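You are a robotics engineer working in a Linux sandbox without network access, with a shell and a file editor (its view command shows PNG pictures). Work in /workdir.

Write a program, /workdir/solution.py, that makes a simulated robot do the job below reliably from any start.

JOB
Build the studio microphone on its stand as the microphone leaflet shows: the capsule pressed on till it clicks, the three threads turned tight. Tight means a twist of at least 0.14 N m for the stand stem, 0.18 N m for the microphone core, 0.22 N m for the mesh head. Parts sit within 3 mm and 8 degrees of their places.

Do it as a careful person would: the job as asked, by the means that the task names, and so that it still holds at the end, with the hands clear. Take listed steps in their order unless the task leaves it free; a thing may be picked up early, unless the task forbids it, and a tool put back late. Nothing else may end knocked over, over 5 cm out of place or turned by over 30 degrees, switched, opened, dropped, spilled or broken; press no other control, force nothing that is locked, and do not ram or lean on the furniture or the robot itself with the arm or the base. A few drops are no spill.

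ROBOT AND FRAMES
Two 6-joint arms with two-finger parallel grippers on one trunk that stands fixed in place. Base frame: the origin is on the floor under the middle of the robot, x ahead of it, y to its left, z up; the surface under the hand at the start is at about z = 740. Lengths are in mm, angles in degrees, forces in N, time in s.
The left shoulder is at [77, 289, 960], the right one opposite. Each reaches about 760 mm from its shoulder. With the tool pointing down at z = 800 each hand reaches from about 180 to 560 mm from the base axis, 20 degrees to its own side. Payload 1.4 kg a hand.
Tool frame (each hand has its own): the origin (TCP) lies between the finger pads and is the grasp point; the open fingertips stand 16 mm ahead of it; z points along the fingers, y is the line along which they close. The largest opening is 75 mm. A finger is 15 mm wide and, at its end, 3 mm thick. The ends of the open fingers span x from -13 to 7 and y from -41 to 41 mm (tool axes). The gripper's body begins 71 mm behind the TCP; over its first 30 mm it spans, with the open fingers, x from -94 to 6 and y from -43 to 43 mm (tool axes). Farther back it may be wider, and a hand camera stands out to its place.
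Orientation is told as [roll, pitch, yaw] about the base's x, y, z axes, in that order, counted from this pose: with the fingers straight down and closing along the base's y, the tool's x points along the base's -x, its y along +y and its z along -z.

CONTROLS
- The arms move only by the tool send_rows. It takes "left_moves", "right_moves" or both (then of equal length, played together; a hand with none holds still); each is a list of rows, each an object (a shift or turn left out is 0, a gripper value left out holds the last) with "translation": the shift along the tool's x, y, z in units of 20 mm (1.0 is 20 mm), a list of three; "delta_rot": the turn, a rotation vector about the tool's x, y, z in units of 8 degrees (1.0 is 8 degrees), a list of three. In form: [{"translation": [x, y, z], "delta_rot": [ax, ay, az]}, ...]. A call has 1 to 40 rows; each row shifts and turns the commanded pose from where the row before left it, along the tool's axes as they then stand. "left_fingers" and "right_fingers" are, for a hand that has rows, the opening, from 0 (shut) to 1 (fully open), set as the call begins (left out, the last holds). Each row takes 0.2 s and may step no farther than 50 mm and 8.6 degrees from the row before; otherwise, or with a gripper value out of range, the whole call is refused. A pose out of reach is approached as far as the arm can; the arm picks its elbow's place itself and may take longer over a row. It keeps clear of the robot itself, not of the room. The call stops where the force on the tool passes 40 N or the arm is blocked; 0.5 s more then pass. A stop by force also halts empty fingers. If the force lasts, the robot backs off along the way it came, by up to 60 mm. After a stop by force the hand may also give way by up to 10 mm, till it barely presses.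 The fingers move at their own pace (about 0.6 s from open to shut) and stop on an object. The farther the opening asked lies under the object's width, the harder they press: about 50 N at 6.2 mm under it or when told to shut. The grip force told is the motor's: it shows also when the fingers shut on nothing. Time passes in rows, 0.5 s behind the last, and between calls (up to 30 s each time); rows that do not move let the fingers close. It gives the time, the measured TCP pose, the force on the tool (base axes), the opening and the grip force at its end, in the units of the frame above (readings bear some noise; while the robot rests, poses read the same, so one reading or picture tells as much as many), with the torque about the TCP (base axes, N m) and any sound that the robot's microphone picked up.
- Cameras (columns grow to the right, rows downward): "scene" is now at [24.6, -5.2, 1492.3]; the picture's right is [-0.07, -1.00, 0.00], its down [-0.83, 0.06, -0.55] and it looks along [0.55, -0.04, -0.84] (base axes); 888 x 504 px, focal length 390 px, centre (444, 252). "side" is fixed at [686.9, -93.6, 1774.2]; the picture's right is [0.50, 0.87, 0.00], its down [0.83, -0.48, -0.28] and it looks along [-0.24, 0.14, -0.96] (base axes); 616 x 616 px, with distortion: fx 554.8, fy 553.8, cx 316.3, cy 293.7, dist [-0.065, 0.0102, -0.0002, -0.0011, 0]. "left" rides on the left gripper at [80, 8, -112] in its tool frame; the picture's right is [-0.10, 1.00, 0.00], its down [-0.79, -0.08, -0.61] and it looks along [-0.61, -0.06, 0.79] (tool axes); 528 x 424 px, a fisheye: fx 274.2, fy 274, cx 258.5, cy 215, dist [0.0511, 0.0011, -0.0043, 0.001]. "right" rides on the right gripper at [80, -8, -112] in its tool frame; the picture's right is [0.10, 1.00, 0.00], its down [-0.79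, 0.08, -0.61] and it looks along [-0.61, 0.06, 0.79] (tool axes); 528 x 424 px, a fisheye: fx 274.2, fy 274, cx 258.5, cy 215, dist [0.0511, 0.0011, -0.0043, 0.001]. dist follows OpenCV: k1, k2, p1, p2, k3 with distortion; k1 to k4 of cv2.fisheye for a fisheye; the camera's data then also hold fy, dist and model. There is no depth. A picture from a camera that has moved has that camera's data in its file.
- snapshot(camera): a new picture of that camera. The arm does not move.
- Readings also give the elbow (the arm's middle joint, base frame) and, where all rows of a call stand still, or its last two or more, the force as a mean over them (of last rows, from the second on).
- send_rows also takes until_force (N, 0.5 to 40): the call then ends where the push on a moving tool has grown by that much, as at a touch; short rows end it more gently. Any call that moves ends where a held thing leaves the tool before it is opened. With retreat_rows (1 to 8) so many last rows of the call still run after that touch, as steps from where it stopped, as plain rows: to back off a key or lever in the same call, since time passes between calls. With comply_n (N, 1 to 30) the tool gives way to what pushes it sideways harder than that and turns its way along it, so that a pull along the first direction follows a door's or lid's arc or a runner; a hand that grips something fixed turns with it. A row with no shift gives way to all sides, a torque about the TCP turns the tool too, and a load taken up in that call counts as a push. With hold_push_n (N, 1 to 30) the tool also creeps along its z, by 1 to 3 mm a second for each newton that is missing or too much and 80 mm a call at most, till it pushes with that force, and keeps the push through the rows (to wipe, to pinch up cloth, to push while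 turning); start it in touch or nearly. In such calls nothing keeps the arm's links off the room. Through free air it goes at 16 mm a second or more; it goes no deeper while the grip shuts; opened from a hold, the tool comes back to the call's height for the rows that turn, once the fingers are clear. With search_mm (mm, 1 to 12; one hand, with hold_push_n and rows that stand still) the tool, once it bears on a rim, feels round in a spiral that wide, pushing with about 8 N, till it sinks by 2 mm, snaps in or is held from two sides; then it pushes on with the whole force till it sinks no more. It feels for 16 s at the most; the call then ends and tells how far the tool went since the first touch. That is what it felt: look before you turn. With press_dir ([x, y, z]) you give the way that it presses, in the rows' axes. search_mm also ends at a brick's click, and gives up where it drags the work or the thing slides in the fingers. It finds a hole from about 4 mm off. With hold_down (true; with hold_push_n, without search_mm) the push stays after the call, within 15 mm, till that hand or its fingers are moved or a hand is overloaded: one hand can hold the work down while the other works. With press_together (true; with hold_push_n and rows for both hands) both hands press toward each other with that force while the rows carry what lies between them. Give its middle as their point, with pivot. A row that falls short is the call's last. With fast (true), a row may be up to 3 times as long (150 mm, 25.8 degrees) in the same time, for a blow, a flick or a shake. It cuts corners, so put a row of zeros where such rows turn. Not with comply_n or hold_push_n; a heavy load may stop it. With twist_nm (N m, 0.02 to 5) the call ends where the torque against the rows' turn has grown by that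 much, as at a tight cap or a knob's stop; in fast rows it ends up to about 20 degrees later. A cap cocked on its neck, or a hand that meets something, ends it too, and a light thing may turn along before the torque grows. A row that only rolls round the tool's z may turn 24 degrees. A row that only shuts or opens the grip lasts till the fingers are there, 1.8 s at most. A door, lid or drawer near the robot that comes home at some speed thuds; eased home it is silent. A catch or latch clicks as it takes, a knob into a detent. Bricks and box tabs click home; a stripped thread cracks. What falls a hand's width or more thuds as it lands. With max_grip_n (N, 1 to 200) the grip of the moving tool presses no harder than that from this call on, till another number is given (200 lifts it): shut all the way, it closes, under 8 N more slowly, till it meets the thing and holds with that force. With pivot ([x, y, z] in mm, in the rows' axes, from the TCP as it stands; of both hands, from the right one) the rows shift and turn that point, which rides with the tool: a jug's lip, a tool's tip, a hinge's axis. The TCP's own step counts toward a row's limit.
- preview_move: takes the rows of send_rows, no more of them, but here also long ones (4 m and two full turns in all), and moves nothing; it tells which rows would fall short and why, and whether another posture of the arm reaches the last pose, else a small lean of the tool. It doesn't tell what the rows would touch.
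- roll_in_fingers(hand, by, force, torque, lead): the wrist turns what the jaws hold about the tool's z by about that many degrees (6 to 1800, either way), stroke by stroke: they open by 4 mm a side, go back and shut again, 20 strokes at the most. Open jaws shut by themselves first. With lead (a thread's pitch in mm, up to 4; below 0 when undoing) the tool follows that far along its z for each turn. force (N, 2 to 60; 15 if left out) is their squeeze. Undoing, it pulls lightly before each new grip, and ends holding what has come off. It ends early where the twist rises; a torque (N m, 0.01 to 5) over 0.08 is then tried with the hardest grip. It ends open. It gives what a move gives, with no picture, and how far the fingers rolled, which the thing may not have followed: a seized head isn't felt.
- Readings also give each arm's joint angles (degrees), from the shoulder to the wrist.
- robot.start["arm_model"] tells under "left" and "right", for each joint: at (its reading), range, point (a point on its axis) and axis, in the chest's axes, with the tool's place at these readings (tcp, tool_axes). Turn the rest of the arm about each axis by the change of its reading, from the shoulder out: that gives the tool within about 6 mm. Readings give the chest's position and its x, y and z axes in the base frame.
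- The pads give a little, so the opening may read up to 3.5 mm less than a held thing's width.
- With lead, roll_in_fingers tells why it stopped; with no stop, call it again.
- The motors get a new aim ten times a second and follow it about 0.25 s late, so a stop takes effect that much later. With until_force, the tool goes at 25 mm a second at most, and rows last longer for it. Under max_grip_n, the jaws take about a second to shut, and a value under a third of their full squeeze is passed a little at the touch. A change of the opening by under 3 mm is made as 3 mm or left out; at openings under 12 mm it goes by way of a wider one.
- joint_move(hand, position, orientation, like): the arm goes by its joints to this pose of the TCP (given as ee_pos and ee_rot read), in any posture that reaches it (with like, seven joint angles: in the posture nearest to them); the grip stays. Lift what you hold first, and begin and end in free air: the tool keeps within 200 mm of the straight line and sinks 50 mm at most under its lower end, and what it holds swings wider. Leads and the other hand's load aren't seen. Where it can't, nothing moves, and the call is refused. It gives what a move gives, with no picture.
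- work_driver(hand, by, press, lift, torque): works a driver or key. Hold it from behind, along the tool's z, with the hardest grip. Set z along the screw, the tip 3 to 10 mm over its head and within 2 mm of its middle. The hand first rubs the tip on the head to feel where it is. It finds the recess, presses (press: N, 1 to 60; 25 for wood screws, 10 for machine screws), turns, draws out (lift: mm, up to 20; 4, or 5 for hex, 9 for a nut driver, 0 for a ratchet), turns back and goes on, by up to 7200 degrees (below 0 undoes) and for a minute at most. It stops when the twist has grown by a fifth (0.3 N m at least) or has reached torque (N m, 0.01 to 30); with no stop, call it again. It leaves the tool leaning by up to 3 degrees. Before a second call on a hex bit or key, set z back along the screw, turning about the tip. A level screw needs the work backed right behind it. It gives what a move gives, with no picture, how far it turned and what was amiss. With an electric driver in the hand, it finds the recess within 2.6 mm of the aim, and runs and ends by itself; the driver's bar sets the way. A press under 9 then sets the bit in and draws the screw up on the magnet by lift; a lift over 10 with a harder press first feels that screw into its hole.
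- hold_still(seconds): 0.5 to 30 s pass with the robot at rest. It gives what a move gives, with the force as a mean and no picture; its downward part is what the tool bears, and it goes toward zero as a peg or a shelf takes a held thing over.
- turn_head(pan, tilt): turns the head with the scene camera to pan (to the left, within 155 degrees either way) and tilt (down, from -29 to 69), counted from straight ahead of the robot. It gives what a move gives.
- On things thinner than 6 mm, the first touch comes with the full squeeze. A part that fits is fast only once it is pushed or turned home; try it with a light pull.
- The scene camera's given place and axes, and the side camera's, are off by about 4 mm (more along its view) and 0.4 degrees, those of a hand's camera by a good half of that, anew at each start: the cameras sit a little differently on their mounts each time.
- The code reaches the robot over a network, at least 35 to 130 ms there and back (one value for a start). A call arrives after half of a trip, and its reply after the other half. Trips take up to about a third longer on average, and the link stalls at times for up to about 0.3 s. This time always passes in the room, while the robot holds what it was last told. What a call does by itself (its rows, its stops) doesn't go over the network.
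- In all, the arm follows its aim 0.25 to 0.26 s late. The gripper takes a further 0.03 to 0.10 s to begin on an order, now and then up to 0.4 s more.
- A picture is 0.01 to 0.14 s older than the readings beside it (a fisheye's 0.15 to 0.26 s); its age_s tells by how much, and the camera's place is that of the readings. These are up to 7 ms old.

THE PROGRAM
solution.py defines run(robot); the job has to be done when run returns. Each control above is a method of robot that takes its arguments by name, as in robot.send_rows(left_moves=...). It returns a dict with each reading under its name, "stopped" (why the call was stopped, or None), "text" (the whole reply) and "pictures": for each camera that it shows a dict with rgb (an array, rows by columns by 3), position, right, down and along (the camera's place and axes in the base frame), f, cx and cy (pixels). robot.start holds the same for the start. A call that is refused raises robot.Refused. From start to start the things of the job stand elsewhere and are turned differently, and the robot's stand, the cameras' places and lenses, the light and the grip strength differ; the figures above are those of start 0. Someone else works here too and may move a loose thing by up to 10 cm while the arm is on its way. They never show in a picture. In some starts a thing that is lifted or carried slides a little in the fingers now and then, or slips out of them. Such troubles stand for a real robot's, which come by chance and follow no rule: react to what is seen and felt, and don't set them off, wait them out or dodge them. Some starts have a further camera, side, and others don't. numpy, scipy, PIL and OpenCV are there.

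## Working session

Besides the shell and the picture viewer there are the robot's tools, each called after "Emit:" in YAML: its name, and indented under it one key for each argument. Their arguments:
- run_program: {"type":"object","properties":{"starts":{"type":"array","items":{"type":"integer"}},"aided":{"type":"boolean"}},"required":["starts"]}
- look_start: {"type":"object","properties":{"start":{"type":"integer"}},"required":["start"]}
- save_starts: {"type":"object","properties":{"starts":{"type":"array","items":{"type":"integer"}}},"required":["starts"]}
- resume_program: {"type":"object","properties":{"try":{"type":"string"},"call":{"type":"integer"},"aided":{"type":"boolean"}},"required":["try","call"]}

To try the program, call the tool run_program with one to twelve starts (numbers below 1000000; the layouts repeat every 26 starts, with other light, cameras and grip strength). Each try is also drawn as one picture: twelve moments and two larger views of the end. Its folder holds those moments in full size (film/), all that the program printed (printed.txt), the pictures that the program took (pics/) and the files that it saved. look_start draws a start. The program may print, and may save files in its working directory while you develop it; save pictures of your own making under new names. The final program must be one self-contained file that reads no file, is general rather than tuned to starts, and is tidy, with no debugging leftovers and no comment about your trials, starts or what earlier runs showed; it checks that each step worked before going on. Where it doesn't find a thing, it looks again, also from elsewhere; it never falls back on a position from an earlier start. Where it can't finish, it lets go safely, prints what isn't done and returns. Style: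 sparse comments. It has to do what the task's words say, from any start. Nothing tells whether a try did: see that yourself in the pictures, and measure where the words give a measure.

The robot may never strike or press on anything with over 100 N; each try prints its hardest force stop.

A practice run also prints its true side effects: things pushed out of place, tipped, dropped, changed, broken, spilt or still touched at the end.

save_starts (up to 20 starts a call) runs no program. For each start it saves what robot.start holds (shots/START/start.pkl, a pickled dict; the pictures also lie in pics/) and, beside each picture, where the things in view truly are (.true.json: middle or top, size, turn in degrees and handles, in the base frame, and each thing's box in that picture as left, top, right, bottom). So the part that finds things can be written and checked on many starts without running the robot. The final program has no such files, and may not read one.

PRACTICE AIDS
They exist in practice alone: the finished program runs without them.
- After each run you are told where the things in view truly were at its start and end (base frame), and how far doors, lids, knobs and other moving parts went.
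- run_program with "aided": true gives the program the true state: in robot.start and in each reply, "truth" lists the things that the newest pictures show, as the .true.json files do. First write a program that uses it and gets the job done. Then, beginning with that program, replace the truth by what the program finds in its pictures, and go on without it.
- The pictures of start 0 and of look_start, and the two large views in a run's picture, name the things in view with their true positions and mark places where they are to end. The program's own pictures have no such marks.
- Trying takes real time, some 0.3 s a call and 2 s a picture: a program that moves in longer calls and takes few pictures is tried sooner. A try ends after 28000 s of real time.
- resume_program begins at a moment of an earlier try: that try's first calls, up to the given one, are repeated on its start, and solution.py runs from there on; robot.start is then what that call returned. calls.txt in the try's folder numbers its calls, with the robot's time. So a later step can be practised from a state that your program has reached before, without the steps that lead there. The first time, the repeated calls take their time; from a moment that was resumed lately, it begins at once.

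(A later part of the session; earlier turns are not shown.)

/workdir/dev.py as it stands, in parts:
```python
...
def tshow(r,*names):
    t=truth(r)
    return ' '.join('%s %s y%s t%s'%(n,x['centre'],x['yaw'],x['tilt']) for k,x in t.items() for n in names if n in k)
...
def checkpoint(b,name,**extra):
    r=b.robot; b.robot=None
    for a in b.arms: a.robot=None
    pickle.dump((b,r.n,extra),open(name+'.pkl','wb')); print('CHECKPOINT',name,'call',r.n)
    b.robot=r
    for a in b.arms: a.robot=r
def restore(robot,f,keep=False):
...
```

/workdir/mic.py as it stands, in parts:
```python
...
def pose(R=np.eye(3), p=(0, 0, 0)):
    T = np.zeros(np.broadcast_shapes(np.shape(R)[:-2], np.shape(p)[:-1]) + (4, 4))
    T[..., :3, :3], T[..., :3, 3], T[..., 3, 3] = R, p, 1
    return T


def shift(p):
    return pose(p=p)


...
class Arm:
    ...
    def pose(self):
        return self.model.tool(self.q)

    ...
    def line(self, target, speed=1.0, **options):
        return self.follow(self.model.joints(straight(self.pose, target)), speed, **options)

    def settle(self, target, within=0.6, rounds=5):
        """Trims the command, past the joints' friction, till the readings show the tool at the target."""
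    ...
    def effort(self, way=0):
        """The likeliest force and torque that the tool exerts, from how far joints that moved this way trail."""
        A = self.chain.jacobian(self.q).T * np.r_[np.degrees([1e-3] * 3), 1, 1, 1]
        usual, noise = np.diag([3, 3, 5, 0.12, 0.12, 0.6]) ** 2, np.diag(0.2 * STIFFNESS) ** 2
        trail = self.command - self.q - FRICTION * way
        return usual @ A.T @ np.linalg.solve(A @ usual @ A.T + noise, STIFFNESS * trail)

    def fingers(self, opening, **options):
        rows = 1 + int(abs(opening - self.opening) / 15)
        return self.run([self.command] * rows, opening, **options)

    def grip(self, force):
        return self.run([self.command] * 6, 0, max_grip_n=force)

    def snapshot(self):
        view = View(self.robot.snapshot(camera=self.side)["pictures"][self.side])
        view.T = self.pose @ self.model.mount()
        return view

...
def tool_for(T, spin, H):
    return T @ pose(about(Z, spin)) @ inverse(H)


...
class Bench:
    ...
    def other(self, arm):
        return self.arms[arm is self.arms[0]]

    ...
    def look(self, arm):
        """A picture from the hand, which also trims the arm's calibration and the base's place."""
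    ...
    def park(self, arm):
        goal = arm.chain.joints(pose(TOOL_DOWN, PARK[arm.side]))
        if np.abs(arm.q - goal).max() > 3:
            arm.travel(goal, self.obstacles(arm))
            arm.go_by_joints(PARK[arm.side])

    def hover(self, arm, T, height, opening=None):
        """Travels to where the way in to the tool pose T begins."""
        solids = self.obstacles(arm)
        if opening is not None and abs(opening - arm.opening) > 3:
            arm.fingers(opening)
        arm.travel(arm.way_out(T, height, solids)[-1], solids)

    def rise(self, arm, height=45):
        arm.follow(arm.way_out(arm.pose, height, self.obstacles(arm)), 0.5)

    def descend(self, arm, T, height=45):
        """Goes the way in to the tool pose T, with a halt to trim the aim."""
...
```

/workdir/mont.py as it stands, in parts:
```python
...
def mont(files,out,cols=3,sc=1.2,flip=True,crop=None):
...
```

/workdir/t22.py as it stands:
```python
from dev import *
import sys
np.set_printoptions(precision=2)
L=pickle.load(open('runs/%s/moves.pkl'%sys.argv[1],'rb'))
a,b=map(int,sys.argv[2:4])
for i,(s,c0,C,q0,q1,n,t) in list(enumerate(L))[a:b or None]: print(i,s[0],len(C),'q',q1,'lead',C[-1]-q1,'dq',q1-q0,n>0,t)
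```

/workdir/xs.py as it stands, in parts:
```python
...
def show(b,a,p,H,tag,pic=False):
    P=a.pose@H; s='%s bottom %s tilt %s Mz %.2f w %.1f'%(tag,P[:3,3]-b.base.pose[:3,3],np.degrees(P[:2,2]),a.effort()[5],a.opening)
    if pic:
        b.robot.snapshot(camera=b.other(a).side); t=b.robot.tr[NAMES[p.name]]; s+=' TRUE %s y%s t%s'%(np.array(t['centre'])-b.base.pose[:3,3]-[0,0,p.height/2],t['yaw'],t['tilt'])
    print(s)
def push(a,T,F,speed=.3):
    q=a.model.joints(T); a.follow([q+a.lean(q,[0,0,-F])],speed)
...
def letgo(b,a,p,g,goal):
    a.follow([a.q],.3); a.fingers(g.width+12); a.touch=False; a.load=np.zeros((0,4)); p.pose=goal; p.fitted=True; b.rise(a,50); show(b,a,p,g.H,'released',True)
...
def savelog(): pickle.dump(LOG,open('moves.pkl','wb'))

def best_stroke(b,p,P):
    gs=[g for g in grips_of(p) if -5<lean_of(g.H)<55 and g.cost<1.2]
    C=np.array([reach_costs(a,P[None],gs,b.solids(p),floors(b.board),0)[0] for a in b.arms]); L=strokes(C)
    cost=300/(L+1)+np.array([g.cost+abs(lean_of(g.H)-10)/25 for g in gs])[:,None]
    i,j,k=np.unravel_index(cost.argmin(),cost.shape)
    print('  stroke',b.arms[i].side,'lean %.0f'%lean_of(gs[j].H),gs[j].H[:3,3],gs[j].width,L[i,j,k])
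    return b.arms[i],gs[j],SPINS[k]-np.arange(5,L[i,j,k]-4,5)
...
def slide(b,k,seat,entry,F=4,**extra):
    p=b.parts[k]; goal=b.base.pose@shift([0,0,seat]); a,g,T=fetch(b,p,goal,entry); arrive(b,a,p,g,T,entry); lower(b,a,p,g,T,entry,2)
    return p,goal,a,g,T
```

Emit:
resume_program:
  try: "026_start6"
  call: 337
  aided: true

```text
start 6: the program ran to its end; ended at 818 s after 188 calls; force stops 0; side effects: mic ring is still touched; picture: runs/028_start6/film.png
truly, at the start (base frame, mm): rubber damper middle [497.0, 349.0, 753.0], turned -62.0 degrees; microphone sleeve middle [363.0, 290.0, 776.0], turned 0.0 degrees; trim ring middle [444.0, -242.0, 756.0], turned 157.0 degrees; pop shield middle [492.0, -210.0, 852.0], turned -90.0 degrees; stand stem middle [434.0, 253.0, 764.0], turned -90.0 degrees; microphone core middle [541.0, 205.0, 771.0], turned 80.0 degrees; microphone capsule middle [515.0, -136.0, 762.0], turned -27.0 degrees; mesh head middle [549.0, 7.0, 775.0], turned -93.0 degrees; microphone stand base middle [430.0, 30.0, 768.0], turned -90.0 degrees; microphone work board middle [420.0, 30.0, 754.0], turned -90.0 degrees
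truly, at the end (base frame, mm): rubber damper middle [430.0, 30.0, 821.0], turned 149.0 degrees; microphone sleeve middle [430.0, 30.0, 868.0], turned -29.0 degrees; trim ring middle [431.0, 31.0, 906.0], turned -164.0 degrees; pop shield middle [493.0, -210.0, 852.0], turned -90.0 degrees; stand stem middle [430.0, 30.0, 805.0], turned -155.0 degrees; microphone core middle [430.0, 30.0, 872.0], turned 154.0 degrees; microphone capsule middle [515.0, -136.0, 762.0], turned -27.0 degrees; mesh head middle [549.0, 7.0, 775.0], turned -93.0 degrees; microphone stand base middle [430.0, 30.0, 768.0], turned -90.0 degrees; microphone work board middle [420.0, 30.0, 754.0], turned -90.0 degrees
.1 -0.1  0.1] off [-2.6 -0.2 -1.7]
  turned 660 w 34.8 [6, 8, 7, 6, 1, 6, 3, 8, 2, 3, 6, -3, 6, 3, 4] z 75.5 yaw 116.0 base -90.0 told [-0.3 -0.3  0. ] off [-0.5  1.5 -1. ]
  turned 880 w 35.2 [7, 4, 5, 6, 6, 4, 3, 2, 4, 4, 7, 0, 6, 2, 5] z 74.5 yaw -104.0 base -90.0 told [-0.5 -0.3  0.1] off [-1.   1.5 -1.5]
  turned 995 w 35.2 [1, 7, 7, 3, 5, 26, 26, 30, 36, 29, 44] z 74.5 yaw 154.0 base -90.0 told [ 0.  -0.   0.4] off [ 0.8 -0.9 -0. ]
   LEAD at park left [ 0.  -0.5  1.3 -0.8 -0.5 -0.1]
CHECKPOINT core call 447
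  locate sleeve [363.0, 290.0, 776.0] axis [0.0, 0.0, 1.0]
  plan sleeve left lean 20 [12.5  0.  31. ] w 44.0 cost 0.0 None
  locate sleeve [363.0, 290.0, 776.0] axis [0.0, 0.0, 1.0]
  gripped 43.2 15.9 miss [ 0.1  0.5  0.4 -0.1  0.2  0.3]
hover bottom [ -1.2  -0.1 168. ] tilt [ 0.3 -0.1] Mz -0.01 w 43.2 TRUE [ -1.2  -1.4 165. ] y-29.0 t0
  h69 bottom [ -1.8   0.3 161. ] tilt [ 0.6 -0.3] Mz -0.02 w 43.2
  h61 bottom [ -0.4   0.7 150.6] tilt [ 0.2 -0.3] Mz -0.01 w 43.2
  h53 bottom [ -0.2   0.5 142.3] tilt [ 0.2 -0.3] Mz -0.02 w 43.2
  h45 bottom [ -0.2   0.6 134.4] tilt [ 0.1 -0.2] Mz -0.03 w 43.2
  h37 bottom [ -0.4   0.1 128.3] tilt [ 0.  -0.2] Mz -0.03 w 43.2
  h29 bottom [ -0.1  -0.1 121.5] tilt [-0.1 -0.1] Mz -0.02 w 43.2
  h21 bottom [  0.2  -0.2 114.9] tilt [-0.3  0. ] Mz -0.03 w 43.2
  h13 bottom [  0.1  -0.1 106.7] tilt [-0.4  0.1] Mz -0.03 w 43.2
  h5 bottom [ 0.1 -0.1 99.2] tilt [-0.3  0. ] Mz -0.04 w 43.2
  h2 bottom [ 0.3 -0.3 96.2] tilt [-0.3  0. ] Mz -0.04 w 43.2
  4N bottom [-0.6 -0.8 95.7] tilt [-0.  0.] Mz -0.02 w 43.2 TRUE [-0.2 -0.4 92. ] y-29.0 t1
released bottom [ -1.6   0.4 142. ] tilt [ 0.3 -0.4] Mz 0.00 w 56.4 TRUE [-0.2 -0.4 92. ] y-29.0 t0
   LEAD at park left [ 0.4 -0.2 -0.4  0.8  0.1 -0.4]
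CHECKPOINT sleeve call 493
  locate trim ring [444.0, -242.0, 756.0] axis [0.0, 0.0, 1.0]
  plan trim ring right lean 40 [ 8.3  0.  17.5] w 45.6 cost 2.5 None
  locate trim ring [444.0, -242.0, 756.0] axis [0.0, 0.0, 1.0]
  gripped 44.8 13.4 miss [-0.3  0.1  0.5 -0.2  0.1 -0.2]
hover bottom [  0.2   1.4 170.5] tilt [-0.2  0. ] Mz 0.01 w 44.8 TRUE [  0.7   2.1 169.5] y-162.0 t0
  h21 bottom [ -0.4   1.4 163.1] tilt [-0.1 -0.1] Mz -0.06 w 44.8
  h13 bottom [  0.2   0.8 157. ] tilt [-0.1 -0.3] Mz -0.06 w 44.8
  h5 bottom [  0.6   1.3 152.6] tilt [-0.3 -0.7] Mz 0.02 w 44.8
  h2 bottom [  0.5   0.8 149.7] tilt [-0.4 -0.6] Mz 0.04 w 44.8
  4N bottom [ -0.2   0.3 149.1] tilt [ 0.1 -0.2] Mz -0.03 w 44.8 TRUE [  0.7   1.1 149.5] y-164.0 t15
```

```bash
cd /workdir; ls runs/028_start6/pics/*.png | tail -8; head -5 runs/028_start6/printed.txt; python3 -c "
from mont import *
f=sorted(glob.glob('runs/028_start6/pics/*.png'))[-5:]
print(f); mont(f+[sorted(glob.glob('runs/028_start6/film/*'))[-1]],'pics/a.png',3,1.0)"
```

```text
runs/028_start6/pics/549_right.png
runs/028_start6/pics/556_right.png
runs/028_start6/pics/559_right.png
runs/028_start6/pics/569_right.png
runs/028_start6/pics/574_left.png
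runs/028_start6/pics/575_right.png
runs/028_start6/pics/580_left.png
runs/028_start6/pics/586_left.png
  stroke left lean 10 [13.6  0.  53.4] 35.0 230.0
  turned 220 w 35.2 [0, 4, 2, 6, 5, 4, 5, 5, 8, 11, 4, 2, 7, 4, 5] z 77.5 yaw -165.0 base -90.0 told [-0.1 -0.1  0.1] off [-1.4  0.5 -2. ]
  turned 440 w 34.8 [4, 10, 8, 6, 2, 2, 3, 8, 9, 1, 4, 4, 6, 8, 1] z 76.5 yaw -25.0 base -90.0 told [-0.1 -0.1  0.1] off [-2.6 -0.2 -1.7]
  turned 660 w 34.8 [6, 8, 7, 6, 1, 6, 3, 8, 2, 3, 6, -3, 6, 3, 4] z 75.5 yaw 116.0 base -90.0 told [-0.3 -0.3  0. ] off [-0.5  1.5 -1. ]
  turned 880 w 35.2 [7, 4, 5, 6, 6, 4, 3, 2, 4, 4, 7, 0, 6, 2, 5] z 74.5 yaw -104.0 base -90.0 told [-0.5 -0.3  0.1] off [-1.   1.5 -1.5]
['runs/028_start6/pics/569_right.png', 'runs/028_start6/pics/574_left.png', 'runs/028_start6/pics/575_right.png', 'runs/028_start6/pics/580_left.png', 'runs/028_start6/pics/586_left.png']
```

View /workdir/pics/a.png

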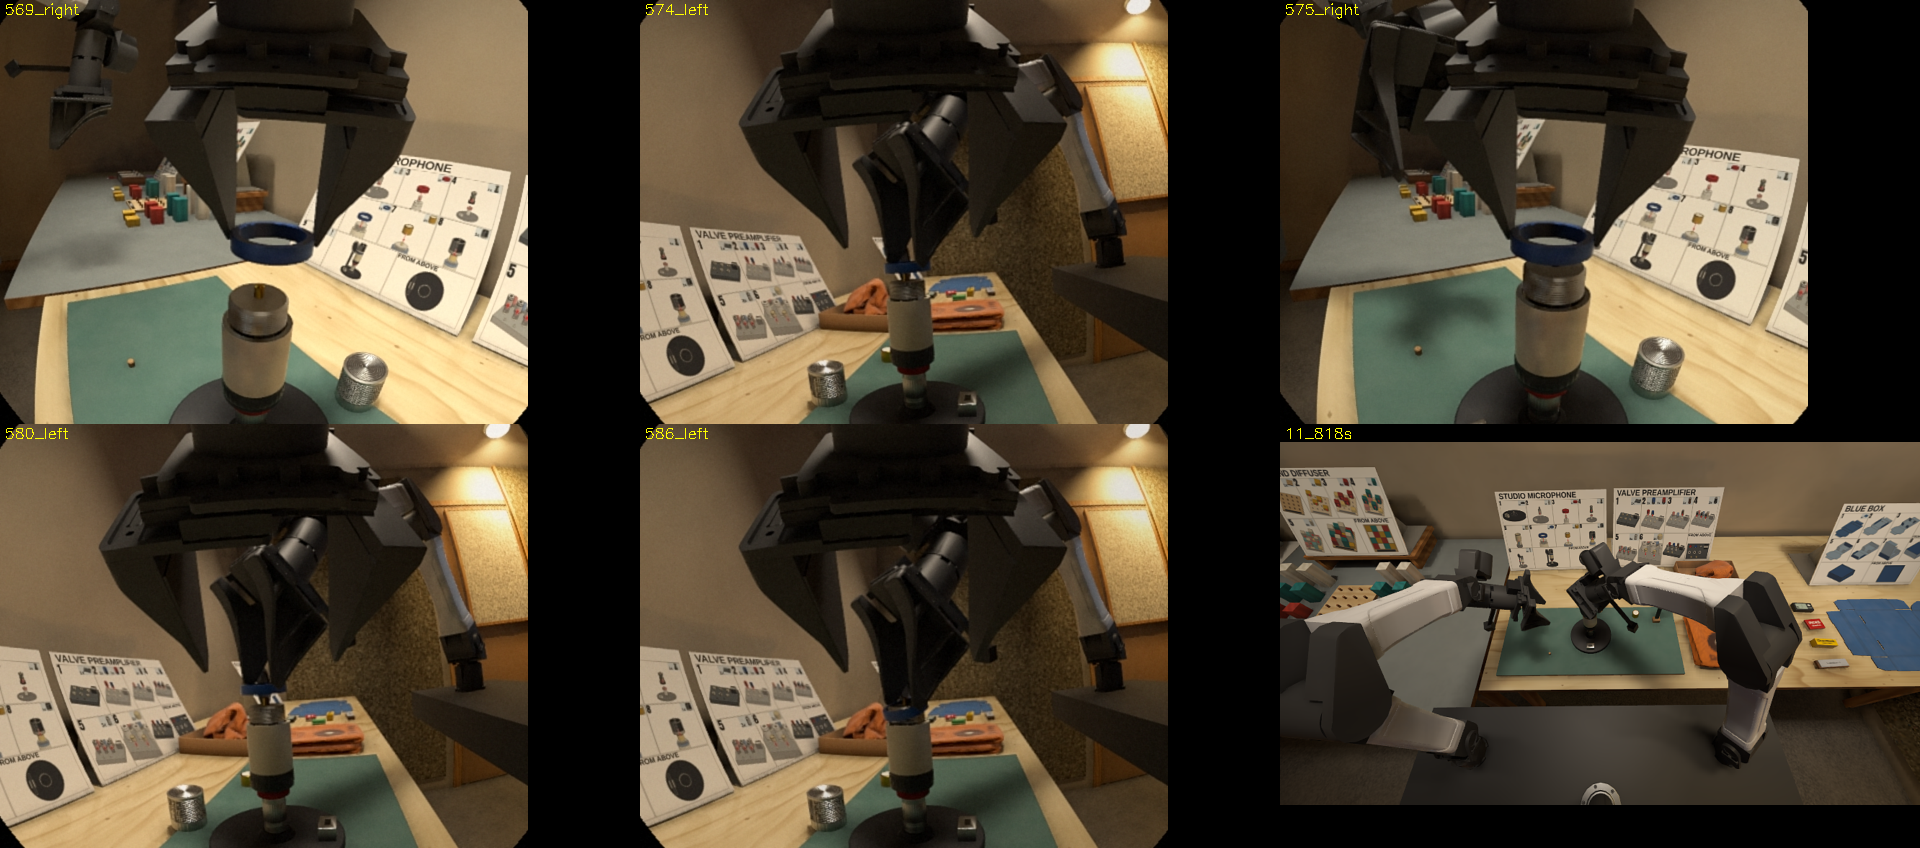

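```bash
cd /workdir; tail -2 runs/028_start6/calls.txt; cat > solution.py <<'E'
import sys
sys.path.insert(0,'/workdir')
from xs import *
def run(robot):
    b,e=restore(robot,'028_start6/sleeve'); b.robot.n=586
    try:
        l,a=b.arms; p=b.parts[4]; goal=b.base.pose@shift([0,0,140])
        a.fingers(60); b.robot.snapshot(camera='left'); print(tshow(b.robot.last,'ring'))
        p.pose=goal; p.fitted=True; b.rise(a,50); b.robot.snapshot(camera='left'); print(tshow(b.robot.last,'ring'))
        b.park(l); b.park(a); checkpoint(b,'ring')
        if b.robot.tr['trim ring']['tilt']>3: return
        p,goal,a,g,T=slide(b,5,156,9); checkpoint(b,'cap_on',g=g,T=T,side=a.side)
        a.grip(45)
        for F in (8,12,16,20,24,28):
            push(a,T,F); show(b,a,p,g.H,'F%d'%F,True); print(a.effort(),a.force,list(a.reply)[-6:])
            if 'click' in a.reply['text']: print(a.reply['text']); break
        letgo(b,a,p,g,goal); b.park(b.other(a)); b.park(a); checkpoint(b,'capsule')
    finally: savelog()
E
```

```text
524 818.2 s send_rows
525 818.3 s snapshot
```

Emit:
resume_program:
  try: "028_start6"
  call: 586
  aided: true

```text
refused: call: 1 to 525 in that try
```

```bash
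cd /workdir; sed -i 's/n=586/n=525/' solution.py
```

```text
(no output)
```

Emit:
resume_program:
  try: "028_start6"
  call: 525
  aided: true

```text
start 6: the program ran to its end; ended at 832 s after 8 calls; force stops 0; side effects: none; picture: runs/029_start6/film.png
truly, at the start (base frame, mm): rubber damper middle [497.0, 349.0, 753.0], turned -62.0 degrees; microphone sleeve middle [363.0, 290.0, 776.0], turned 0.0 degrees; trim ring middle [444.0, -242.0, 756.0], turned 157.0 degrees; pop shield middle [492.0, -210.0, 852.0], turned -90.0 degrees; stand stem middle [434.0, 253.0, 764.0], turned -90.0 degrees; microphone core middle [541.0, 205.0, 771.0], turned 80.0 degrees; microphone capsule middle [515.0, -136.0, 762.0], turned -27.0 degrees; mesh head middle [549.0, 7.0, 775.0], turned -93.0 degrees; microphone stand base middle [430.0, 30.0, 768.0], turned -90.0 degrees; microphone work board middle [420.0, 30.0, 754.0], turned -90.0 degrees
truly, at the end (base frame, mm): rubber damper middle [430.0, 30.0, 821.0], turned 149.0 degrees; microphone sleeve middle [430.0, 30.0, 868.0], turned -29.0 degrees; trim ring middle [431.0, 31.0, 905.0], turned -170.0 degrees; pop shield middle [493.0, -210.0, 852.0], turned -90.0 degrees; stand stem middle [430.0, 30.0, 805.0], turned -155.0 degrees; microphone core middle [430.0, 30.0, 872.0], turned 154.0 degrees; microphone capsule middle [515.0, -136.0, 762.0], turned -27.0 degrees; mesh head middle [549.0, 7.0, 775.0], turned -93.0 degrees; folded orange t-shirt middle [413.0, -410.0, 771.0], turned -89.0 degrees; folded orange t-shirt middle [423.0, -406.0, 750.0], turned -91.0 degrees; earplug case middle [430.0, -695.0, 749.0], turned -2.0 degrees; yellow block middle [465.0, 758.0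, 752.0], turned -86.0 degrees; orange t-shirt middle [665.0, -456.0, 778.0], its own corners (two of the hem, then the upper outer ends) [[653.0, -475.0, 745.0], [662.0, -423.0, 746.0], [636.0, -367.0, 745.0], [726.0, -505.0, 745.0]], the middle of its top edge [658.0, -430.0, 813.0], 18% lying open
ring [431.0, 31.0, 905.0] y-170.0 t15
ring [431.0, 31.0, 905.0] y-170.0 t15
   LEAD at park right [-1.6 -1.1  3.7 -4.2  4.7  1.7]
CHECKPOINT ring call 533
```

```bash
cd /workdir; python3 t22.py 028_start6 0 0 | awk 'NR<12 || (NR>19 && NR<28) || (NR>38 && NR<46) || (NR>57&&NR<64) || NR>76' | cut -c1-150 | head -90
```

```text
0 l 1 q [ 29.48   7.19   2.62  -9.58  -0.21 -29.68] lead [ 0.1  -0.21  0.02 -0.04  0.21  0.1 ] dq [-0.04 -0.13  0.25  0.    0.19  0.14] False False
1 l 21 q [-37.34  44.91 -41.38 -17.23   0.88   0.33] lead [-0.21  0.3  -0.14  0.19  0.32  0.16] dq [-66.82  37.72 -44.    -7.65   1.09  30.01] False F
2 l 7 q [-37.68  44.72 -28.84 -28.76   0.95   0.66] lead [-0.05 -0.26  0.2  -0.21  0.12 -0.15] dq [ -0.34  -0.2   12.54 -11.53   0.07   0.33] False Fa
3 l 1 q [-37.59  44.52 -28.41 -29.     0.95   0.67] lead [-0.14 -0.37  0.07 -0.16  0.11 -0.16] dq [ 0.09 -0.2   0.43 -0.24  0.    0.01] False False
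4 l 1 q [-37.67  44.38 -28.52 -29.05   1.01   0.46] lead [-0.06 -0.3  -0.4  -0.11  0.06  0.05] dq [-0.08 -0.14 -0.11 -0.05  0.05 -0.22] False False
5 l 2 q [-37.75  44.5  -27.47 -30.72   1.01   0.44] lead [-0.03 -0.21  0.14 -0.21  0.12  0.13] dq [-0.08  0.11  1.05 -1.67 -0.   -0.02] False False
6 l 1 q [-37.59  44.33 -26.22 -31.4    1.14   0.58] lead [-0.19 -0.05 -0.13  0.14 -0.01 -0.02] dq [ 0.16 -0.16  1.24 -0.68  0.13  0.14] False False
7 l 1 q [-37.71  44.35 -26.32 -31.32   1.12   0.5 ] lead [-0.07  0.42 -0.62  0.45  0.01  0.07] dq [-0.12  0.02 -0.1   0.08 -0.02 -0.08] False False
8 l 17 q [-35.64  42.96 -23.81 -18.33  10.27 108.5 ] lead [ 0.08 -0.7   0.76 -0.57 -0.15  0.17] dq [  2.07  -1.39   2.51  12.99   9.16 108.  ] False F
9 l 1 q [-35.23  42.33 -23.09 -18.94  10.24 108.5 ] lead [ 0.09 -0.88  1.07 -0.77 -0.12  0.17] dq [ 0.41 -0.63  0.72 -0.62 -0.03  0.01] False False
10 l 6 q [-35.2   41.76 -22.   -19.59  10.18 108.56] lead [ 0.06 -0.31 -0.02 -0.13 -0.06  0.11] dq [ 0.03 -0.57  1.09 -0.64 -0.06  0.05] False False
19 l 3 q [-38.62  44.39 -26.17 -30.88  -2.93 -22.41] lead [ 0.14  0.78  0.6   0.4  -0.12 -0.76] dq [ -0.72  -0.24   0.37   0.38  -2.37 -14.03] False F
20 l 3 q [-39.01  44.11 -25.75 -29.86  -5.21 -36.67] lead [ 0.01  0.82  0.53  0.49 -0.09 -0.86] dq [ -0.39  -0.28   0.42   1.02  -2.28 -14.25] False F
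21 l 3 q [-39.67  43.81 -25.29 -28.2   -7.06 -51.6 ] lead [ 0.24  0.81  0.55  0.42 -0.12 -0.47] dq [ -0.66  -0.3    0.46   1.66  -1.86 -14.93] False F
22 l 3 q [-39.91  43.36 -24.56 -26.31  -8.45 -66.5 ] lead [ 0.16  0.88  0.4   0.51 -0.12 -0.35] dq [ -0.24  -0.45   0.73   1.89  -1.39 -14.9 ] False F
23 l 3 q [-40.02  43.09 -23.99 -23.99  -9.19 -81.28] lead [ 0.09  0.76  0.47  0.45 -0.16 -0.57] dq [ -0.11  -0.27   0.57   2.32  -0.74 -14.79] False F
24 l 3 q [-40.05  42.59 -23.19 -21.68  -9.44 -96.69] lead [ 0.09  0.87  0.33  0.52 -0.01 -0.36] dq [ -0.02  -0.5    0.81   2.31  -0.25 -15.41] False F
25 l 2 q [ -39.97   42.58  -23.11  -19.71   -9.16 -106.79] lead [ 0.09  0.63  0.69  0.12  0.04 -0.49] dq [  0.08  -0.01   0.08   1.96   0.28 -10.1 ] F
26 l 3 q [ -40.04   42.51  -22.98  -19.48   -9.08 -106.87] lead [ 0.07  0.07 -0.13 -0.23 -0.09  0.08] dq [-0.07 -0.07  0.13  0.23  0.09 -0.08] False F
38 l 3 q [-38.4   44.37 -26.08 -31.18  -3.14 -22.4 ] lead [-0.07  0.79  0.53  0.69  0.09 -0.77] dq [ -0.52  -0.13   0.29   0.49  -2.47 -14.22] False F
39 l 3 q [-39.06  44.13 -25.78 -29.98  -5.58 -37.17] lead [ 0.07  0.8   0.58  0.59  0.28 -0.35] dq [ -0.66  -0.24   0.3    1.2   -2.44 -14.77] False F
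40 l 3 q [-39.64  43.71 -25.19 -28.45  -7.24 -51.58] lead [ 0.2   0.91  0.47  0.66  0.06 -0.49] dq [ -0.58  -0.42   0.59   1.52  -1.66 -14.41] False F
41 l 3 q [-39.79  43.32 -24.36 -26.5   -8.75 -66.39] lead [ 0.04  0.92  0.22  0.69  0.18 -0.45] dq [ -0.16  -0.39   0.83   1.95  -1.51 -14.81] False F
42 l 3 q [-40.12  42.97 -23.88 -24.08  -9.28 -81.36] lead [ 0.19  0.87  0.38  0.53 -0.07 -0.49] dq [ -0.33  -0.34   0.48   2.42  -0.53 -14.97] False F
43 l 3 q [-40.13  42.87 -23.61 -21.19  -9.48 -96.37] lead [ 0.17  0.58  0.77  0.02  0.03 -0.68] dq [ -0.    -0.1    0.27   2.89  -0.2  -15.01] False F
44 l 2 q [ -40.03   42.64  -23.28  -19.43   -9.33 -106.95] lead [ 0.14  0.56  0.88 -0.18  0.21 -0.33] dq [  0.1   -0.23   0.33   1.76   0.15 -10.58] F
57 l 3 q [-38.65  44.4  -26.39 -30.23  -2.72 -22.81] lead [ 0.15  0.76  0.84 -0.26 -0.32 -0.36] dq [ -0.68  -0.2    0.3    0.47  -2.36 -14.59] False F
58 l 3 q [-39.    43.88 -25.56 -29.61  -5.03 -37.1 ] lead [-0.02  1.04  0.36  0.23 -0.27 -0.43] dq [ -0.35  -0.52   0.83   0.62  -2.3  -14.29] False F
59 l 3 q [-39.54  43.92 -25.59 -27.72  -6.64 -51.49] lead [ 0.09  0.69  0.87 -0.07 -0.54 -0.58] dq [ -0.54   0.04  -0.03   1.89  -1.62 -14.39] False F
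60 l 3 q [-39.74  43.5  -24.95 -25.73  -8.27 -66.73] lead [-0.04  0.74  0.8  -0.07 -0.29 -0.11] dq [ -0.2   -0.42   0.64   1.99  -1.63 -15.24] False F
61 l 3 q [-40.08  43.16 -24.25 -23.56  -8.92 -81.28] lead [ 0.12  0.68  0.75  0.02 -0.43 -0.57] dq [ -0.34  -0.34   0.69   2.17  -0.64 -14.55] False F
62 l 3 q [-39.95  42.67 -23.52 -21.28  -9.12 -96.64] lead [-0.03  0.79  0.68  0.11 -0.33 -0.42] dq [  0.13  -0.5    0.74   2.29  -0.2  -15.36] False F
76 l 3 q [-38.52  44.24 -26.04 -30.92  -2.81 -22.69] lead [ 0.05  0.92  0.49  0.43 -0.24 -0.48] dq [ -0.44  -0.16   0.31   0.43  -2.48 -14.11] False F
77 l 3 q [-38.97  44.19 -25.94 -29.64  -5.21 -37.01] lead [-0.03  0.74  0.73  0.26 -0.08 -0.51] dq [ -0.45  -0.05   0.11   1.27  -2.41 -14.32] False F
78 l 3 q [-39.5   43.72 -25.21 -28.3   -6.84 -51.47] lead [ 0.07  0.89  0.49  0.51 -0.34 -0.6 ] dq [ -0.53  -0.47   0.73   1.34  -1.62 -14.45] False F
79 l 3 q [-39.84  43.55 -24.93 -25.94  -8.31 -66.6 ] lead [ 0.09  0.69  0.78  0.14 -0.25 -0.24] dq [ -0.34  -0.18   0.29   2.35  -1.48 -15.14] False F
80 l 3 q [-40.03  43.23 -24.35 -23.66  -9.11 -81.3 ] lead [ 0.1   0.61  0.85  0.11 -0.24 -0.55] dq [ -0.19  -0.31   0.57   2.29  -0.79 -14.7 ] False F
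81 l 3 q [-40.07  42.73 -23.52 -21.32  -9.22 -96.71] lead [ 0.11  0.72  0.68  0.15 -0.23 -0.34] dq [ -0.04  -0.5    0.84   2.34  -0.11 -15.41] False F
82 l 2 q [ -40.04   42.49  -23.02  -19.71   -8.85 -106.73] lead [ 0.16  0.72  0.63  0.1  -0.27 -0.55] dq [  0.02  -0.24   0.5    1.61   0.37 -10.02] F
83 l 3 q [ -40.04   42.52  -23.17  -19.2    -8.73 -106.79] lead [-0.   -0.03  0.15 -0.51 -0.12  0.06] dq [ 0.    0.03 -0.15  0.51  0.12 -0.06] False F
84 l 32 q [-35.19  42.27 -22.74 -18.92  10.65 108.29] lead [-0.18 -0.12 -0.02 -0.24 -0.47  0.38] dq [  4.85  -0.25   0.43   0.27  19.39 215.09] False 
85 l 1 q [-35.42  42.19 -23.06 -18.72  10.08 108.32] lead [-0.16 -0.35  0.3  -0.68 -0.38  0.35] dq [-0.23 -0.07 -0.32  0.21 -0.57  0.03] False False
86 l 6 q [-35.31  42.12 -23.05 -18.71   9.99 108.21] lead [-0.27 -0.28  0.29 -0.69 -0.28  0.46] dq [ 0.11 -0.07  0.01  0.01 -0.09 -0.11] False False
87 l 3 q [-35.2   42.27 -23.12 -21.33  10.77  93.63] lead [-0.15  1.19  0.26  0.07  0.2  -0.34] dq [  0.11   0.15  -0.07  -2.62   0.78 -14.58] False F
88 l 3 q [-35.3   42.83 -24.04 -23.52  10.7   78.7 ] lead [-0.08  1.02  0.52 -0.11  0.14 -0.61] dq [ -0.1    0.56  -0.92  -2.19  -0.07 -14.93] False F
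89 l 3 q [-35.55  43.15 -24.48 -25.96  10.04  63.77] lead [-0.01  1.1   0.32  0.08 -0.01 -0.68] dq [ -0.25   0.31  -0.45  -2.44  -0.66 -14.93] False F
90 l 3 q [-35.67  43.63 -25.36 -27.81   8.31  48.77] lead [-0.22  0.98  0.62 -0.05  0.32 -0.44] dq [ -0.12   0.49  -0.88  -1.85  -1.73 -15.  ] False F
91 l 3 q [-36.01  43.95 -25.9  -29.37   6.53  34.34] lead [-0.31  0.98  0.69 -0.06  0.21 -0.54] dq [ -0.34   0.32  -0.54  -1.56  -1.79 -14.44] False F
92 l 3 q [-36.75  44.   -25.85 -30.65   4.61  21.21] lead [-0.1   1.16  0.29  0.13 -0.14 -1.76] dq [ -0.74   0.06   0.05  -1.28  -1.92 -13.13] False F
93 l 1 q [-36.89  44.18 -26.13 -30.82   3.74  16.46] lead [-0.14  1.03  0.5   0.06 -0.08 -1.77] dq [-0.15  0.18 -0.29 -0.17 -0.87 -4.74] False False
94 l 1 q [-37.1   44.24 -26.2  -31.     3.01  11.99] lead [-0.12  1.01  0.51  0.05 -0.17 -2.03] dq [-0.21  0.06 -0.07 -0.18 -0.73 -4.48] False False
95 l 1 q [-37.23  44.29 -26.3  -31.14   2.     7.63] lead [-0.19  0.99  0.57  0.08 -0.01 -2.4 ] dq [-0.13  0.05 -0.1  -0.14 -1.01 -4.36] False False
96 l 1 q [-37.22  44.35 -26.41 -31.53   0.72   2.55] lead [-0.4   0.94  0.65  0.4   0.42 -2.05] dq [ 0.01  0.06 -0.1  -0.39 -1.28 -5.08] False False
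97 l 1 q [-37.6   44.44 -26.52 -31.44   0.37  -1.36] lead [-0.22  0.85  0.77  0.31 -0.09 -2.87] dq [-0.38  0.09 -0.12  0.09 -0.34 -3.9 ] False False
98 l 3 q [-37.38  44.37 -26.08 -31.5    0.43  -1.57] lead [-0.22  0.08 -0.44  0.07 -0.06  0.22] dq [ 0.22 -0.08  0.44 -0.07  0.06 -0.22] False False
99 l 8 q [-37.24  44.74 -41.02 -16.94   0.58  -1.81] lead [-0.09  0.45 -0.15 -0.27 -0.15  0.18] dq [  0.14   0.37 -14.94  14.56   0.14  -0.23] False F
100 l 18 q [ 29.55   7.45   1.35  -8.87   0.53 -29.45] lead [ 0.03 -0.47  1.29 -0.75 -0.53 -0.13] dq [ 66.79 -37.29  42.37   8.07  -0.04 -27.64] False
101 l 9 q [ -1.87   5.39  35.67 -52.11  -6.78 -44.34] lead [-0.34 -0.39  0.59 -0.55 -0.12  0.01] dq [-31.29  -1.78  33.28 -42.81  -7.15 -14.92] False 
102 l 1 q [ -2.09   5.24  36.03 -52.46  -6.78 -44.3 ] lead [-0.12 -0.24  0.24 -0.2  -0.13 -0.04] dq [-0.22 -0.15  0.35 -0.35  0.01  0.05] False False
103 l 10 q [ -2.58   6.21  43.31 -72.83   1.05  -0.11] lead [-0.13  0.07  0.35 -0.08  0.31  0.22] dq [ -0.48   0.97   7.29 -20.36   7.83  44.18] False
104 l 5 q [ -2.8   12.79  46.29 -81.68   1.55   0.37] lead [-0.14  0.17  0.29 -0.4   0.28  0.1 ] dq [-0.22  6.58  2.98 -8.85  0.5   0.48] False False
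105 l 1 q [ -3.25  13.22  46.5  -81.99   2.15   0.6 ] lead [ 0.09  0.05  0.4  -0.47 -0.04 -0.14] dq [-0.45  0.42  0.21 -0.31  0.59  0.23] False False
106 l 1 q [ -2.89  13.03  46.8  -82.32   1.55   0.36] lead [ 0.17 -0.38  0.22 -0.15  0.07  0.11] dq [ 0.36 -0.19  0.3  -0.32 -0.6  -0.24] False False
107 l 2 q [ -2.83  13.76  47.35 -84.39   1.75   0.58] lead [ 0.06  0.42  0.12 -0.08  0.15 -0.01] dq [ 0.06  0.73  0.55 -2.07  0.2   0.22] False False
108 l 1 q [ -2.66  14.44  47.81 -84.74   1.75   0.61] lead [ 0.19  0.3  -0.03  0.27  0.15 -0.04] dq [ 0.17  0.68  0.47 -0.35  0.    0.03] False False
109 l 2 q [ -2.6   14.37  47.37 -84.23   1.69   0.46] lead [ 0.13 -0.36 -0.17 -0.01  0.21  0.11] dq [ 0.06 -0.07 -0.44  0.51 -0.06 -0.15] False False
110 l 6 q [ -2.52  14.32  47.29 -84.2    1.68   0.66] lead [ 0.05 -0.31 -0.09 -0.03  0.23 -0.09] dq [ 0.08 -0.05 -0.08  0.03 -0.01  0.2 ] False False
111 l 7 q [ -2.7    7.73  44.01 -73.62   1.7    0.74] lead [ 0.19 -0.3  -0.48  0.03 -0.03 -0.09] dq [-0.18 -6.6  -3.28 10.58  0.02  0.08] True False
112 l 15 q [-37.89  31.95 -26.17 -28.78   3.4    5.15] lead [-0.1   0.76 -1.27  0.69 -0.08  0.23] dq [-35.2   24.22 -70.17  44.84   1.7    4.41] True 
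113 l 4 q [-37.89  31.98 -22.   -32.47   3.39   5.25] lead [-0.04  0.04 -0.08 -0.37 -0.36  0.2 ] dq [ 0.01  0.03  4.16 -3.69 -0.01  0.11] True False
114 l 1 q [-38.01  31.87 -21.85 -32.76   2.95   5.35] lead [ 0.08  0.14 -0.24 -0.5  -0.25  0.1 ] dq [-0.12 -0.1   0.16 -0.29 -0.43  0.1 ] True False
115 l 1 q [-37.94  32.16 -22.06 -32.83   2.87   5.38] lead [ 0.01  0.13 -0.25 -0.43 -0.16  0.07] dq [ 0.07  0.29 -0.22 -0.08 -0.09  0.03] True False
116 r 14 q [ 20.6    4.75  19.6  -59.05  37.47  36.2 ] lead [ 0.16 -0.18  0.23 -0.18  0.36  0.2 ] dq [ 50.05  -2.28  16.78 -49.21  37.24   6.45] False
117 l 1 q [-37.78  32.71 -22.86 -32.66   3.19   5.42] lead [ 0.12 -0.2   0.29 -0.6   0.04  0.04] dq [ 0.16  0.55 -0.8   0.18  0.32  0.04] True False
118 l 1 q [-37.7   32.36 -21.72 -33.46   3.06   5.35] lead [ 0.2  -0.47 -0.21  0.05 -0.22  0.1 ] dq [ 0.07 -0.35  1.14 -0.8  -0.13 -0.07] True False
119 l 1 q [-37.63  32.11 -21.85 -33.08   3.03   5.28] lead [ 0.12 -0.4  -0.64  0.44 -0.19  0.17] dq [ 0.07 -0.25 -0.13  0.38 -0.03 -0.07] True False
120 l 1 q [-37.96  32.34 -22.24 -32.61   2.99   5.5 ] lead [ 0.01  0.13 -0.57  0.2  -0.15 -0.05] dq [-0.33  0.23 -0.39  0.47 -0.04  0.22] True False
121 l 3 q [-37.91  32.42 -20.82 -33.82   2.99   5.57] lead [-0.06 -0.35  0.64 -0.93  0.09 -0.1 ] dq [ 0.04  0.08  1.43 -1.21 -0.01  0.06] True True
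122 l 3 q [-37.86  32.15 -17.96 -36.79   3.3    5.5 ] lead [-0.08 -0.13 -0.31  0.17 -0.21 -0.04] dq [ 0.05 -0.26  2.86 -2.96  0.32 -0.07] True True
123 l 3 q [-37.87  32.29 -16.26 -38.62   3.31   5.52] lead [-0.02 -0.26 -0.18  0.14 -0.18 -0.06] dq [-0.01  0.14  1.7  -1.83  0.01  0.01] True True
124 l 3 q [-37.94  32.27 -14.41 -40.54   3.34   5.57] lead [ 0.02 -0.15 -0.33  0.27 -0.2  -0.12] dq [-0.07 -0.02  1.86 -1.93  0.04  0.06] True True
125 l 3 q [-38.03  32.3  -13.04 -42.06   3.35   5.56] lead [ 0.04 -0.04 -0.09  0.02 -0.19 -0.11] dq [-0.09  0.04  1.37 -1.51  0.01 -0.01] True True
126 l 3 q [-38.02  32.35 -11.51 -43.83   3.36   5.54] lead [ 0.    0.12 -0.1   0.05 -0.19 -0.09] dq [ 0.02  0.04  1.53 -1.77  0.01 -0.02] True True
127 l 3 q [-37.9   32.43 -10.07 -45.54   3.41   5.61] lead [-0.11  0.3  -0.08  0.05 -0.23 -0.16] dq [ 0.12  0.08  1.43 -1.71  0.05  0.07] True True
128 l 3 q [-37.95  32.61  -8.43 -47.47   3.4    5.56] lead [ 0.06  0.43 -0.36  0.3  -0.21 -0.11] dq [-0.05  0.18  1.65 -1.93 -0.01 -0.05] True True
129 l 3 q [-37.99  33.04  -7.4  -48.83   3.41   5.6 ] lead [ 0.04  0.36 -0.09 -0.01 -0.2  -0.15] dq [-0.04  0.44  1.03 -1.36  0.01  0.04] True True
130 l 1 q [-37.99  33.25  -7.   -49.43   3.41   5.6 ] lead [-0.01  0.31 -0.01 -0.03 -0.19 -0.15] dq [ 0.01  0.2   0.4  -0.6  -0.   -0.01] True True
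131 l 4 q [-38.1   33.39  -7.13 -49.26   3.26   5.53] lead [ 0.11  1.38  0.8   1.25 -0.14 -0.06] dq [-0.12  0.14 -0.13  0.17 -0.15 -0.07] True True
132 l 4 q [-38.12  33.43  -7.3  -49.11   3.36   5.54] lead [ 0.01 -0.04  0.18 -0.15 -0.1  -0.01] dq [-0.01  0.04 -0.18  0.15  0.1   0.01] True True
133 l 1 q [-38.1   33.32  -7.21 -49.2    3.37   5.52] lead [-0.    0.07  0.08 -0.06 -0.11  0.  ] dq [ 0.01 -0.11  0.1  -0.09  0.   -0.02] True True
```

```bash
cd /workdir
cat > solution.py <<'E'
import sys
sys.path.insert(0,'/workdir')
from xs import *
def run(robot):
    b,e=restore(robot,'029_start6/ring')
    try:
        p=b.parts[4]; goal=b.base.pose@shift([0,0,140]); P=goal@shift([0,0,8]); p.pose=P
        a,g,sp=best_stroke(b,p,P); T=tool_for(P,sp,g.H); mid=len(T)//2
        b.hover(a,T[mid],60,opening=g.width+14); b.look(a); b.descend(a,T[mid],60)
        for k in (mid,mid+9,mid-9):
            a.line(T[k]); a.settle(T[k],1,2); a.grip(20); b.robot.snapshot(camera=a.side); print(k,a.opening,tshow(b.robot.last,'ring'))
            a.fingers(g.width+14); b.robot.snapshot(camera=a.side); print(tshow(b.robot.last,'ring'))
            if b.robot.tr['trim ring']['tilt']<3: break
        p.pose=goal; b.rise(a,50); b.park(a); checkpoint(b,'ring')
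        if b.robot.tr['trim ring']['tilt']>3: return
        p,goal,a,g,T=slide(b,5,156,9); checkpoint(b,'cap_on',g=g,T=T,side=a.side)
        a.grip(45)
        for F in (8,12,16,20,24,28):
            push(a,T,F); show(b,a,p,g.H,'F%d'%F,True); print(a.effort(),a.force)
            if 'click' in a.reply['text']: print(a.reply['text']); break
        letgo(b,a,p,g,goal); b.park(b.other(a)); b.park(a); checkpoint(b,'capsule')
    finally: savelog()
E
sed -i 's/gs=\[g for g in grips_of(p) if -5<lean_of(g.H)<55 and g.cost<1.2\]/gs=[g for g in grips_of(p) if -5<lean_of(g.H)<55 and g.cost<1.5]/' xs.py
```

```text
(no output)
```

Emit:
resume_program:
  try: "029_start6"
  call: 533
  aided: true

```text
start 6: the program ran to its end; ended at 944 s after 81 calls; force stops 0; side effects: none; picture: runs/030_start6/film.png
truly, at the start (base frame, mm): rubber damper middle [497.0, 349.0, 753.0], turned -62.0 degrees; microphone sleeve middle [363.0, 290.0, 776.0], turned 0.0 degrees; trim ring middle [444.0, -242.0, 756.0], turned 157.0 degrees; pop shield middle [492.0, -210.0, 852.0], turned -90.0 degrees; stand stem middle [434.0, 253.0, 764.0], turned -90.0 degrees; microphone core middle [541.0, 205.0, 771.0], turned 80.0 degrees; microphone capsule middle [515.0, -136.0, 762.0], turned -27.0 degrees; mesh head middle [549.0, 7.0, 775.0], turned -93.0 degrees; microphone stand base middle [430.0, 30.0, 768.0], turned -90.0 degrees; microphone work board middle [420.0, 30.0, 754.0], turned -90.0 degrees
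truly, at the end (base frame, mm): rubber damper middle [430.0, 30.0, 821.0], turned 149.0 degrees; microphone sleeve middle [430.0, 30.0, 868.0], turned -29.0 degrees; trim ring middle [430.0, 30.0, 897.0], turned -169.0 degrees; pop shield middle [493.0, -210.0, 852.0], turned -90.0 degrees; stand stem middle [430.0, 30.0, 805.0], turned -155.0 degrees; microphone core middle [430.0, 30.0, 872.0], turned 154.0 degrees; microphone capsule middle [430.0, 30.0, 919.0], turned 11.0 degrees; mesh head middle [549.0, 7.0, 775.0], turned -93.0 degrees; folded orange t-shirt middle [413.0, -410.0, 771.0], turned -89.0 degrees; folded orange t-shirt middle [423.0, -406.0, 750.0], turned -91.0 degrees; earplug case middle [430.0, -695.0, 749.0], turned -2.0 degrees; yellow block middle [465.0, 758.0, 752.0], turned -86.0 degrees; orange t-shirt middle [665.0, -456.0, 778.0], its own corners (two of the hem, then the upper outer ends) [[653.0, -475.0, 745.0], [662.0, -423.0, 746.0], [636.0, -367.0, 745.0], [726.0, -505.0, 745.0]], the middle of its top edge [658.0, -430.0, 813.0], 18% lying open
  stroke left lean 10 [ 4.3  0.  12.4] 45.6 230.0
22 44.0 ring [431.0, 31.0, 906.0] y-170.0 t15
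ring [431.0, 31.0, 906.0] y-170.0 t15
31 44.8 ring [430.0, 30.0, 897.0] y-169.0 t0
ring [430.0, 30.0, 897.0] y-169.0 t0
CHECKPOINT ring call 560
  locate capsule [515.0, -136.0, 762.0] axis [0.0, 0.0, 1.0]
  plan capsule left lean 40 [12.1  0.  22.1] w 25.0 cost 1.5 None
  locate capsule [515.0, -136.0, 762.0] axis [0.0, 0.0, 1.0]
  gripped 23.6 26.8 miss [ 1.3  1.6  2.3 -0.1 -0.3  0.2]
hover bottom [ -1.4   1.2 166.3] tilt [ 0.2 -0.4] Mz -0.07 w 23.6 TRUE [  0.6  -0.6 165. ] y13.0 t1
  h5 bottom [ -1.6   1.  163.8] tilt [-0.1 -0.2] Mz -0.01 w 23.6
  h2 bottom [ -1.5   1.  163.3] tilt [-0.2 -0.1] Mz -0.05 w 23.6
  4N bottom [ -3.7   1.9 158.5] tilt [ 0.8 -0.6] Mz -0.02 w 23.6 TRUE [ -0.4  -0.6 159. ] y13.0 t2
CHECKPOINT cap_on call 593
F8 bottom [ -4.2   1.5 156.5] tilt [ 0.5 -0.2] Mz -0.01 w 23.2 TRUE [ -0.4  -0.6 158. ] y13.0 t1
[ 1.3 -0.7 -9.   0.   0.1 -0. ] [ 0.3 -0.3 10. ]
F12 bottom [ -5.8   2.  154.6] tilt [ 0.9 -0.3] Mz 0.01 w 23.2 TRUE [ -0.4  -0.6 158. ] y13.0 t1
[  1.2  -0.7 -12.6   0.    0.1   0. ] [-2.1  1.7 11.8]
F16 bottom [ -6.8   2.1 153.1] tilt [ 1.2 -0.3] Mz -0.00 w 23.2 TRUE [ -0.4  -0.6 158. ] y13.0 t1
[  0.9  -0.5 -16.2   0.1   0.1  -0. ] [-1.5  1.3 14.7]
F20 bottom [ -9.1   3.  149.9] tilt [ 1.8 -0.6] Mz 0.00 w 23.2 TRUE [  0.6  -0.6 158. ] y13.0 t1
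[  0.7  -0.2 -19.5   0.1   0.1   0. ] [-1.2  0.4 19.1]
   !! [('stopped', 'stopped in row 5 (left hand): the arm was blocked; the commanded pose is now the measured one'), ('heard', 'snap')]
F24 bottom [ -4.    0.3 156.9] tilt [0.5 0.2] Mz 0.00 w 23.2 TRUE [ -0.4  -0.6 157. ] y12.0 t0
[0. 0. 0. 0. 0. 0.] [-0.6 -0.4  5.4]
   !! [('stopped', 'stopped in row 19 (left hand): the arm was blocked; the commanded pose is now the measured one')]
F28 bottom [ -4.3  -0.2 156.4] tilt [0.5 0.4] Mz 0.00 w 23.2 TRUE [ -0.4  -0.6 157. ] y11.0 t0
[0. 0. 0. 0. 0. 0.] [-2.1  1.9  6.7]
released bottom [-10.1   3.9 188.9] tilt [ 3.1 -1.4] Mz 0.05 w 37.2 TRUE [ -0.4  -0.6 157. ] y11.0 t0
   LEAD at park right [-0.6  0.7 -0.4 -0.1  0.3  0.8]
   LEAD at park left [ 1.1 -1.6  1.3 -1.1 -2.3 -0.5]
CHECKPOINT capsule call 614
```

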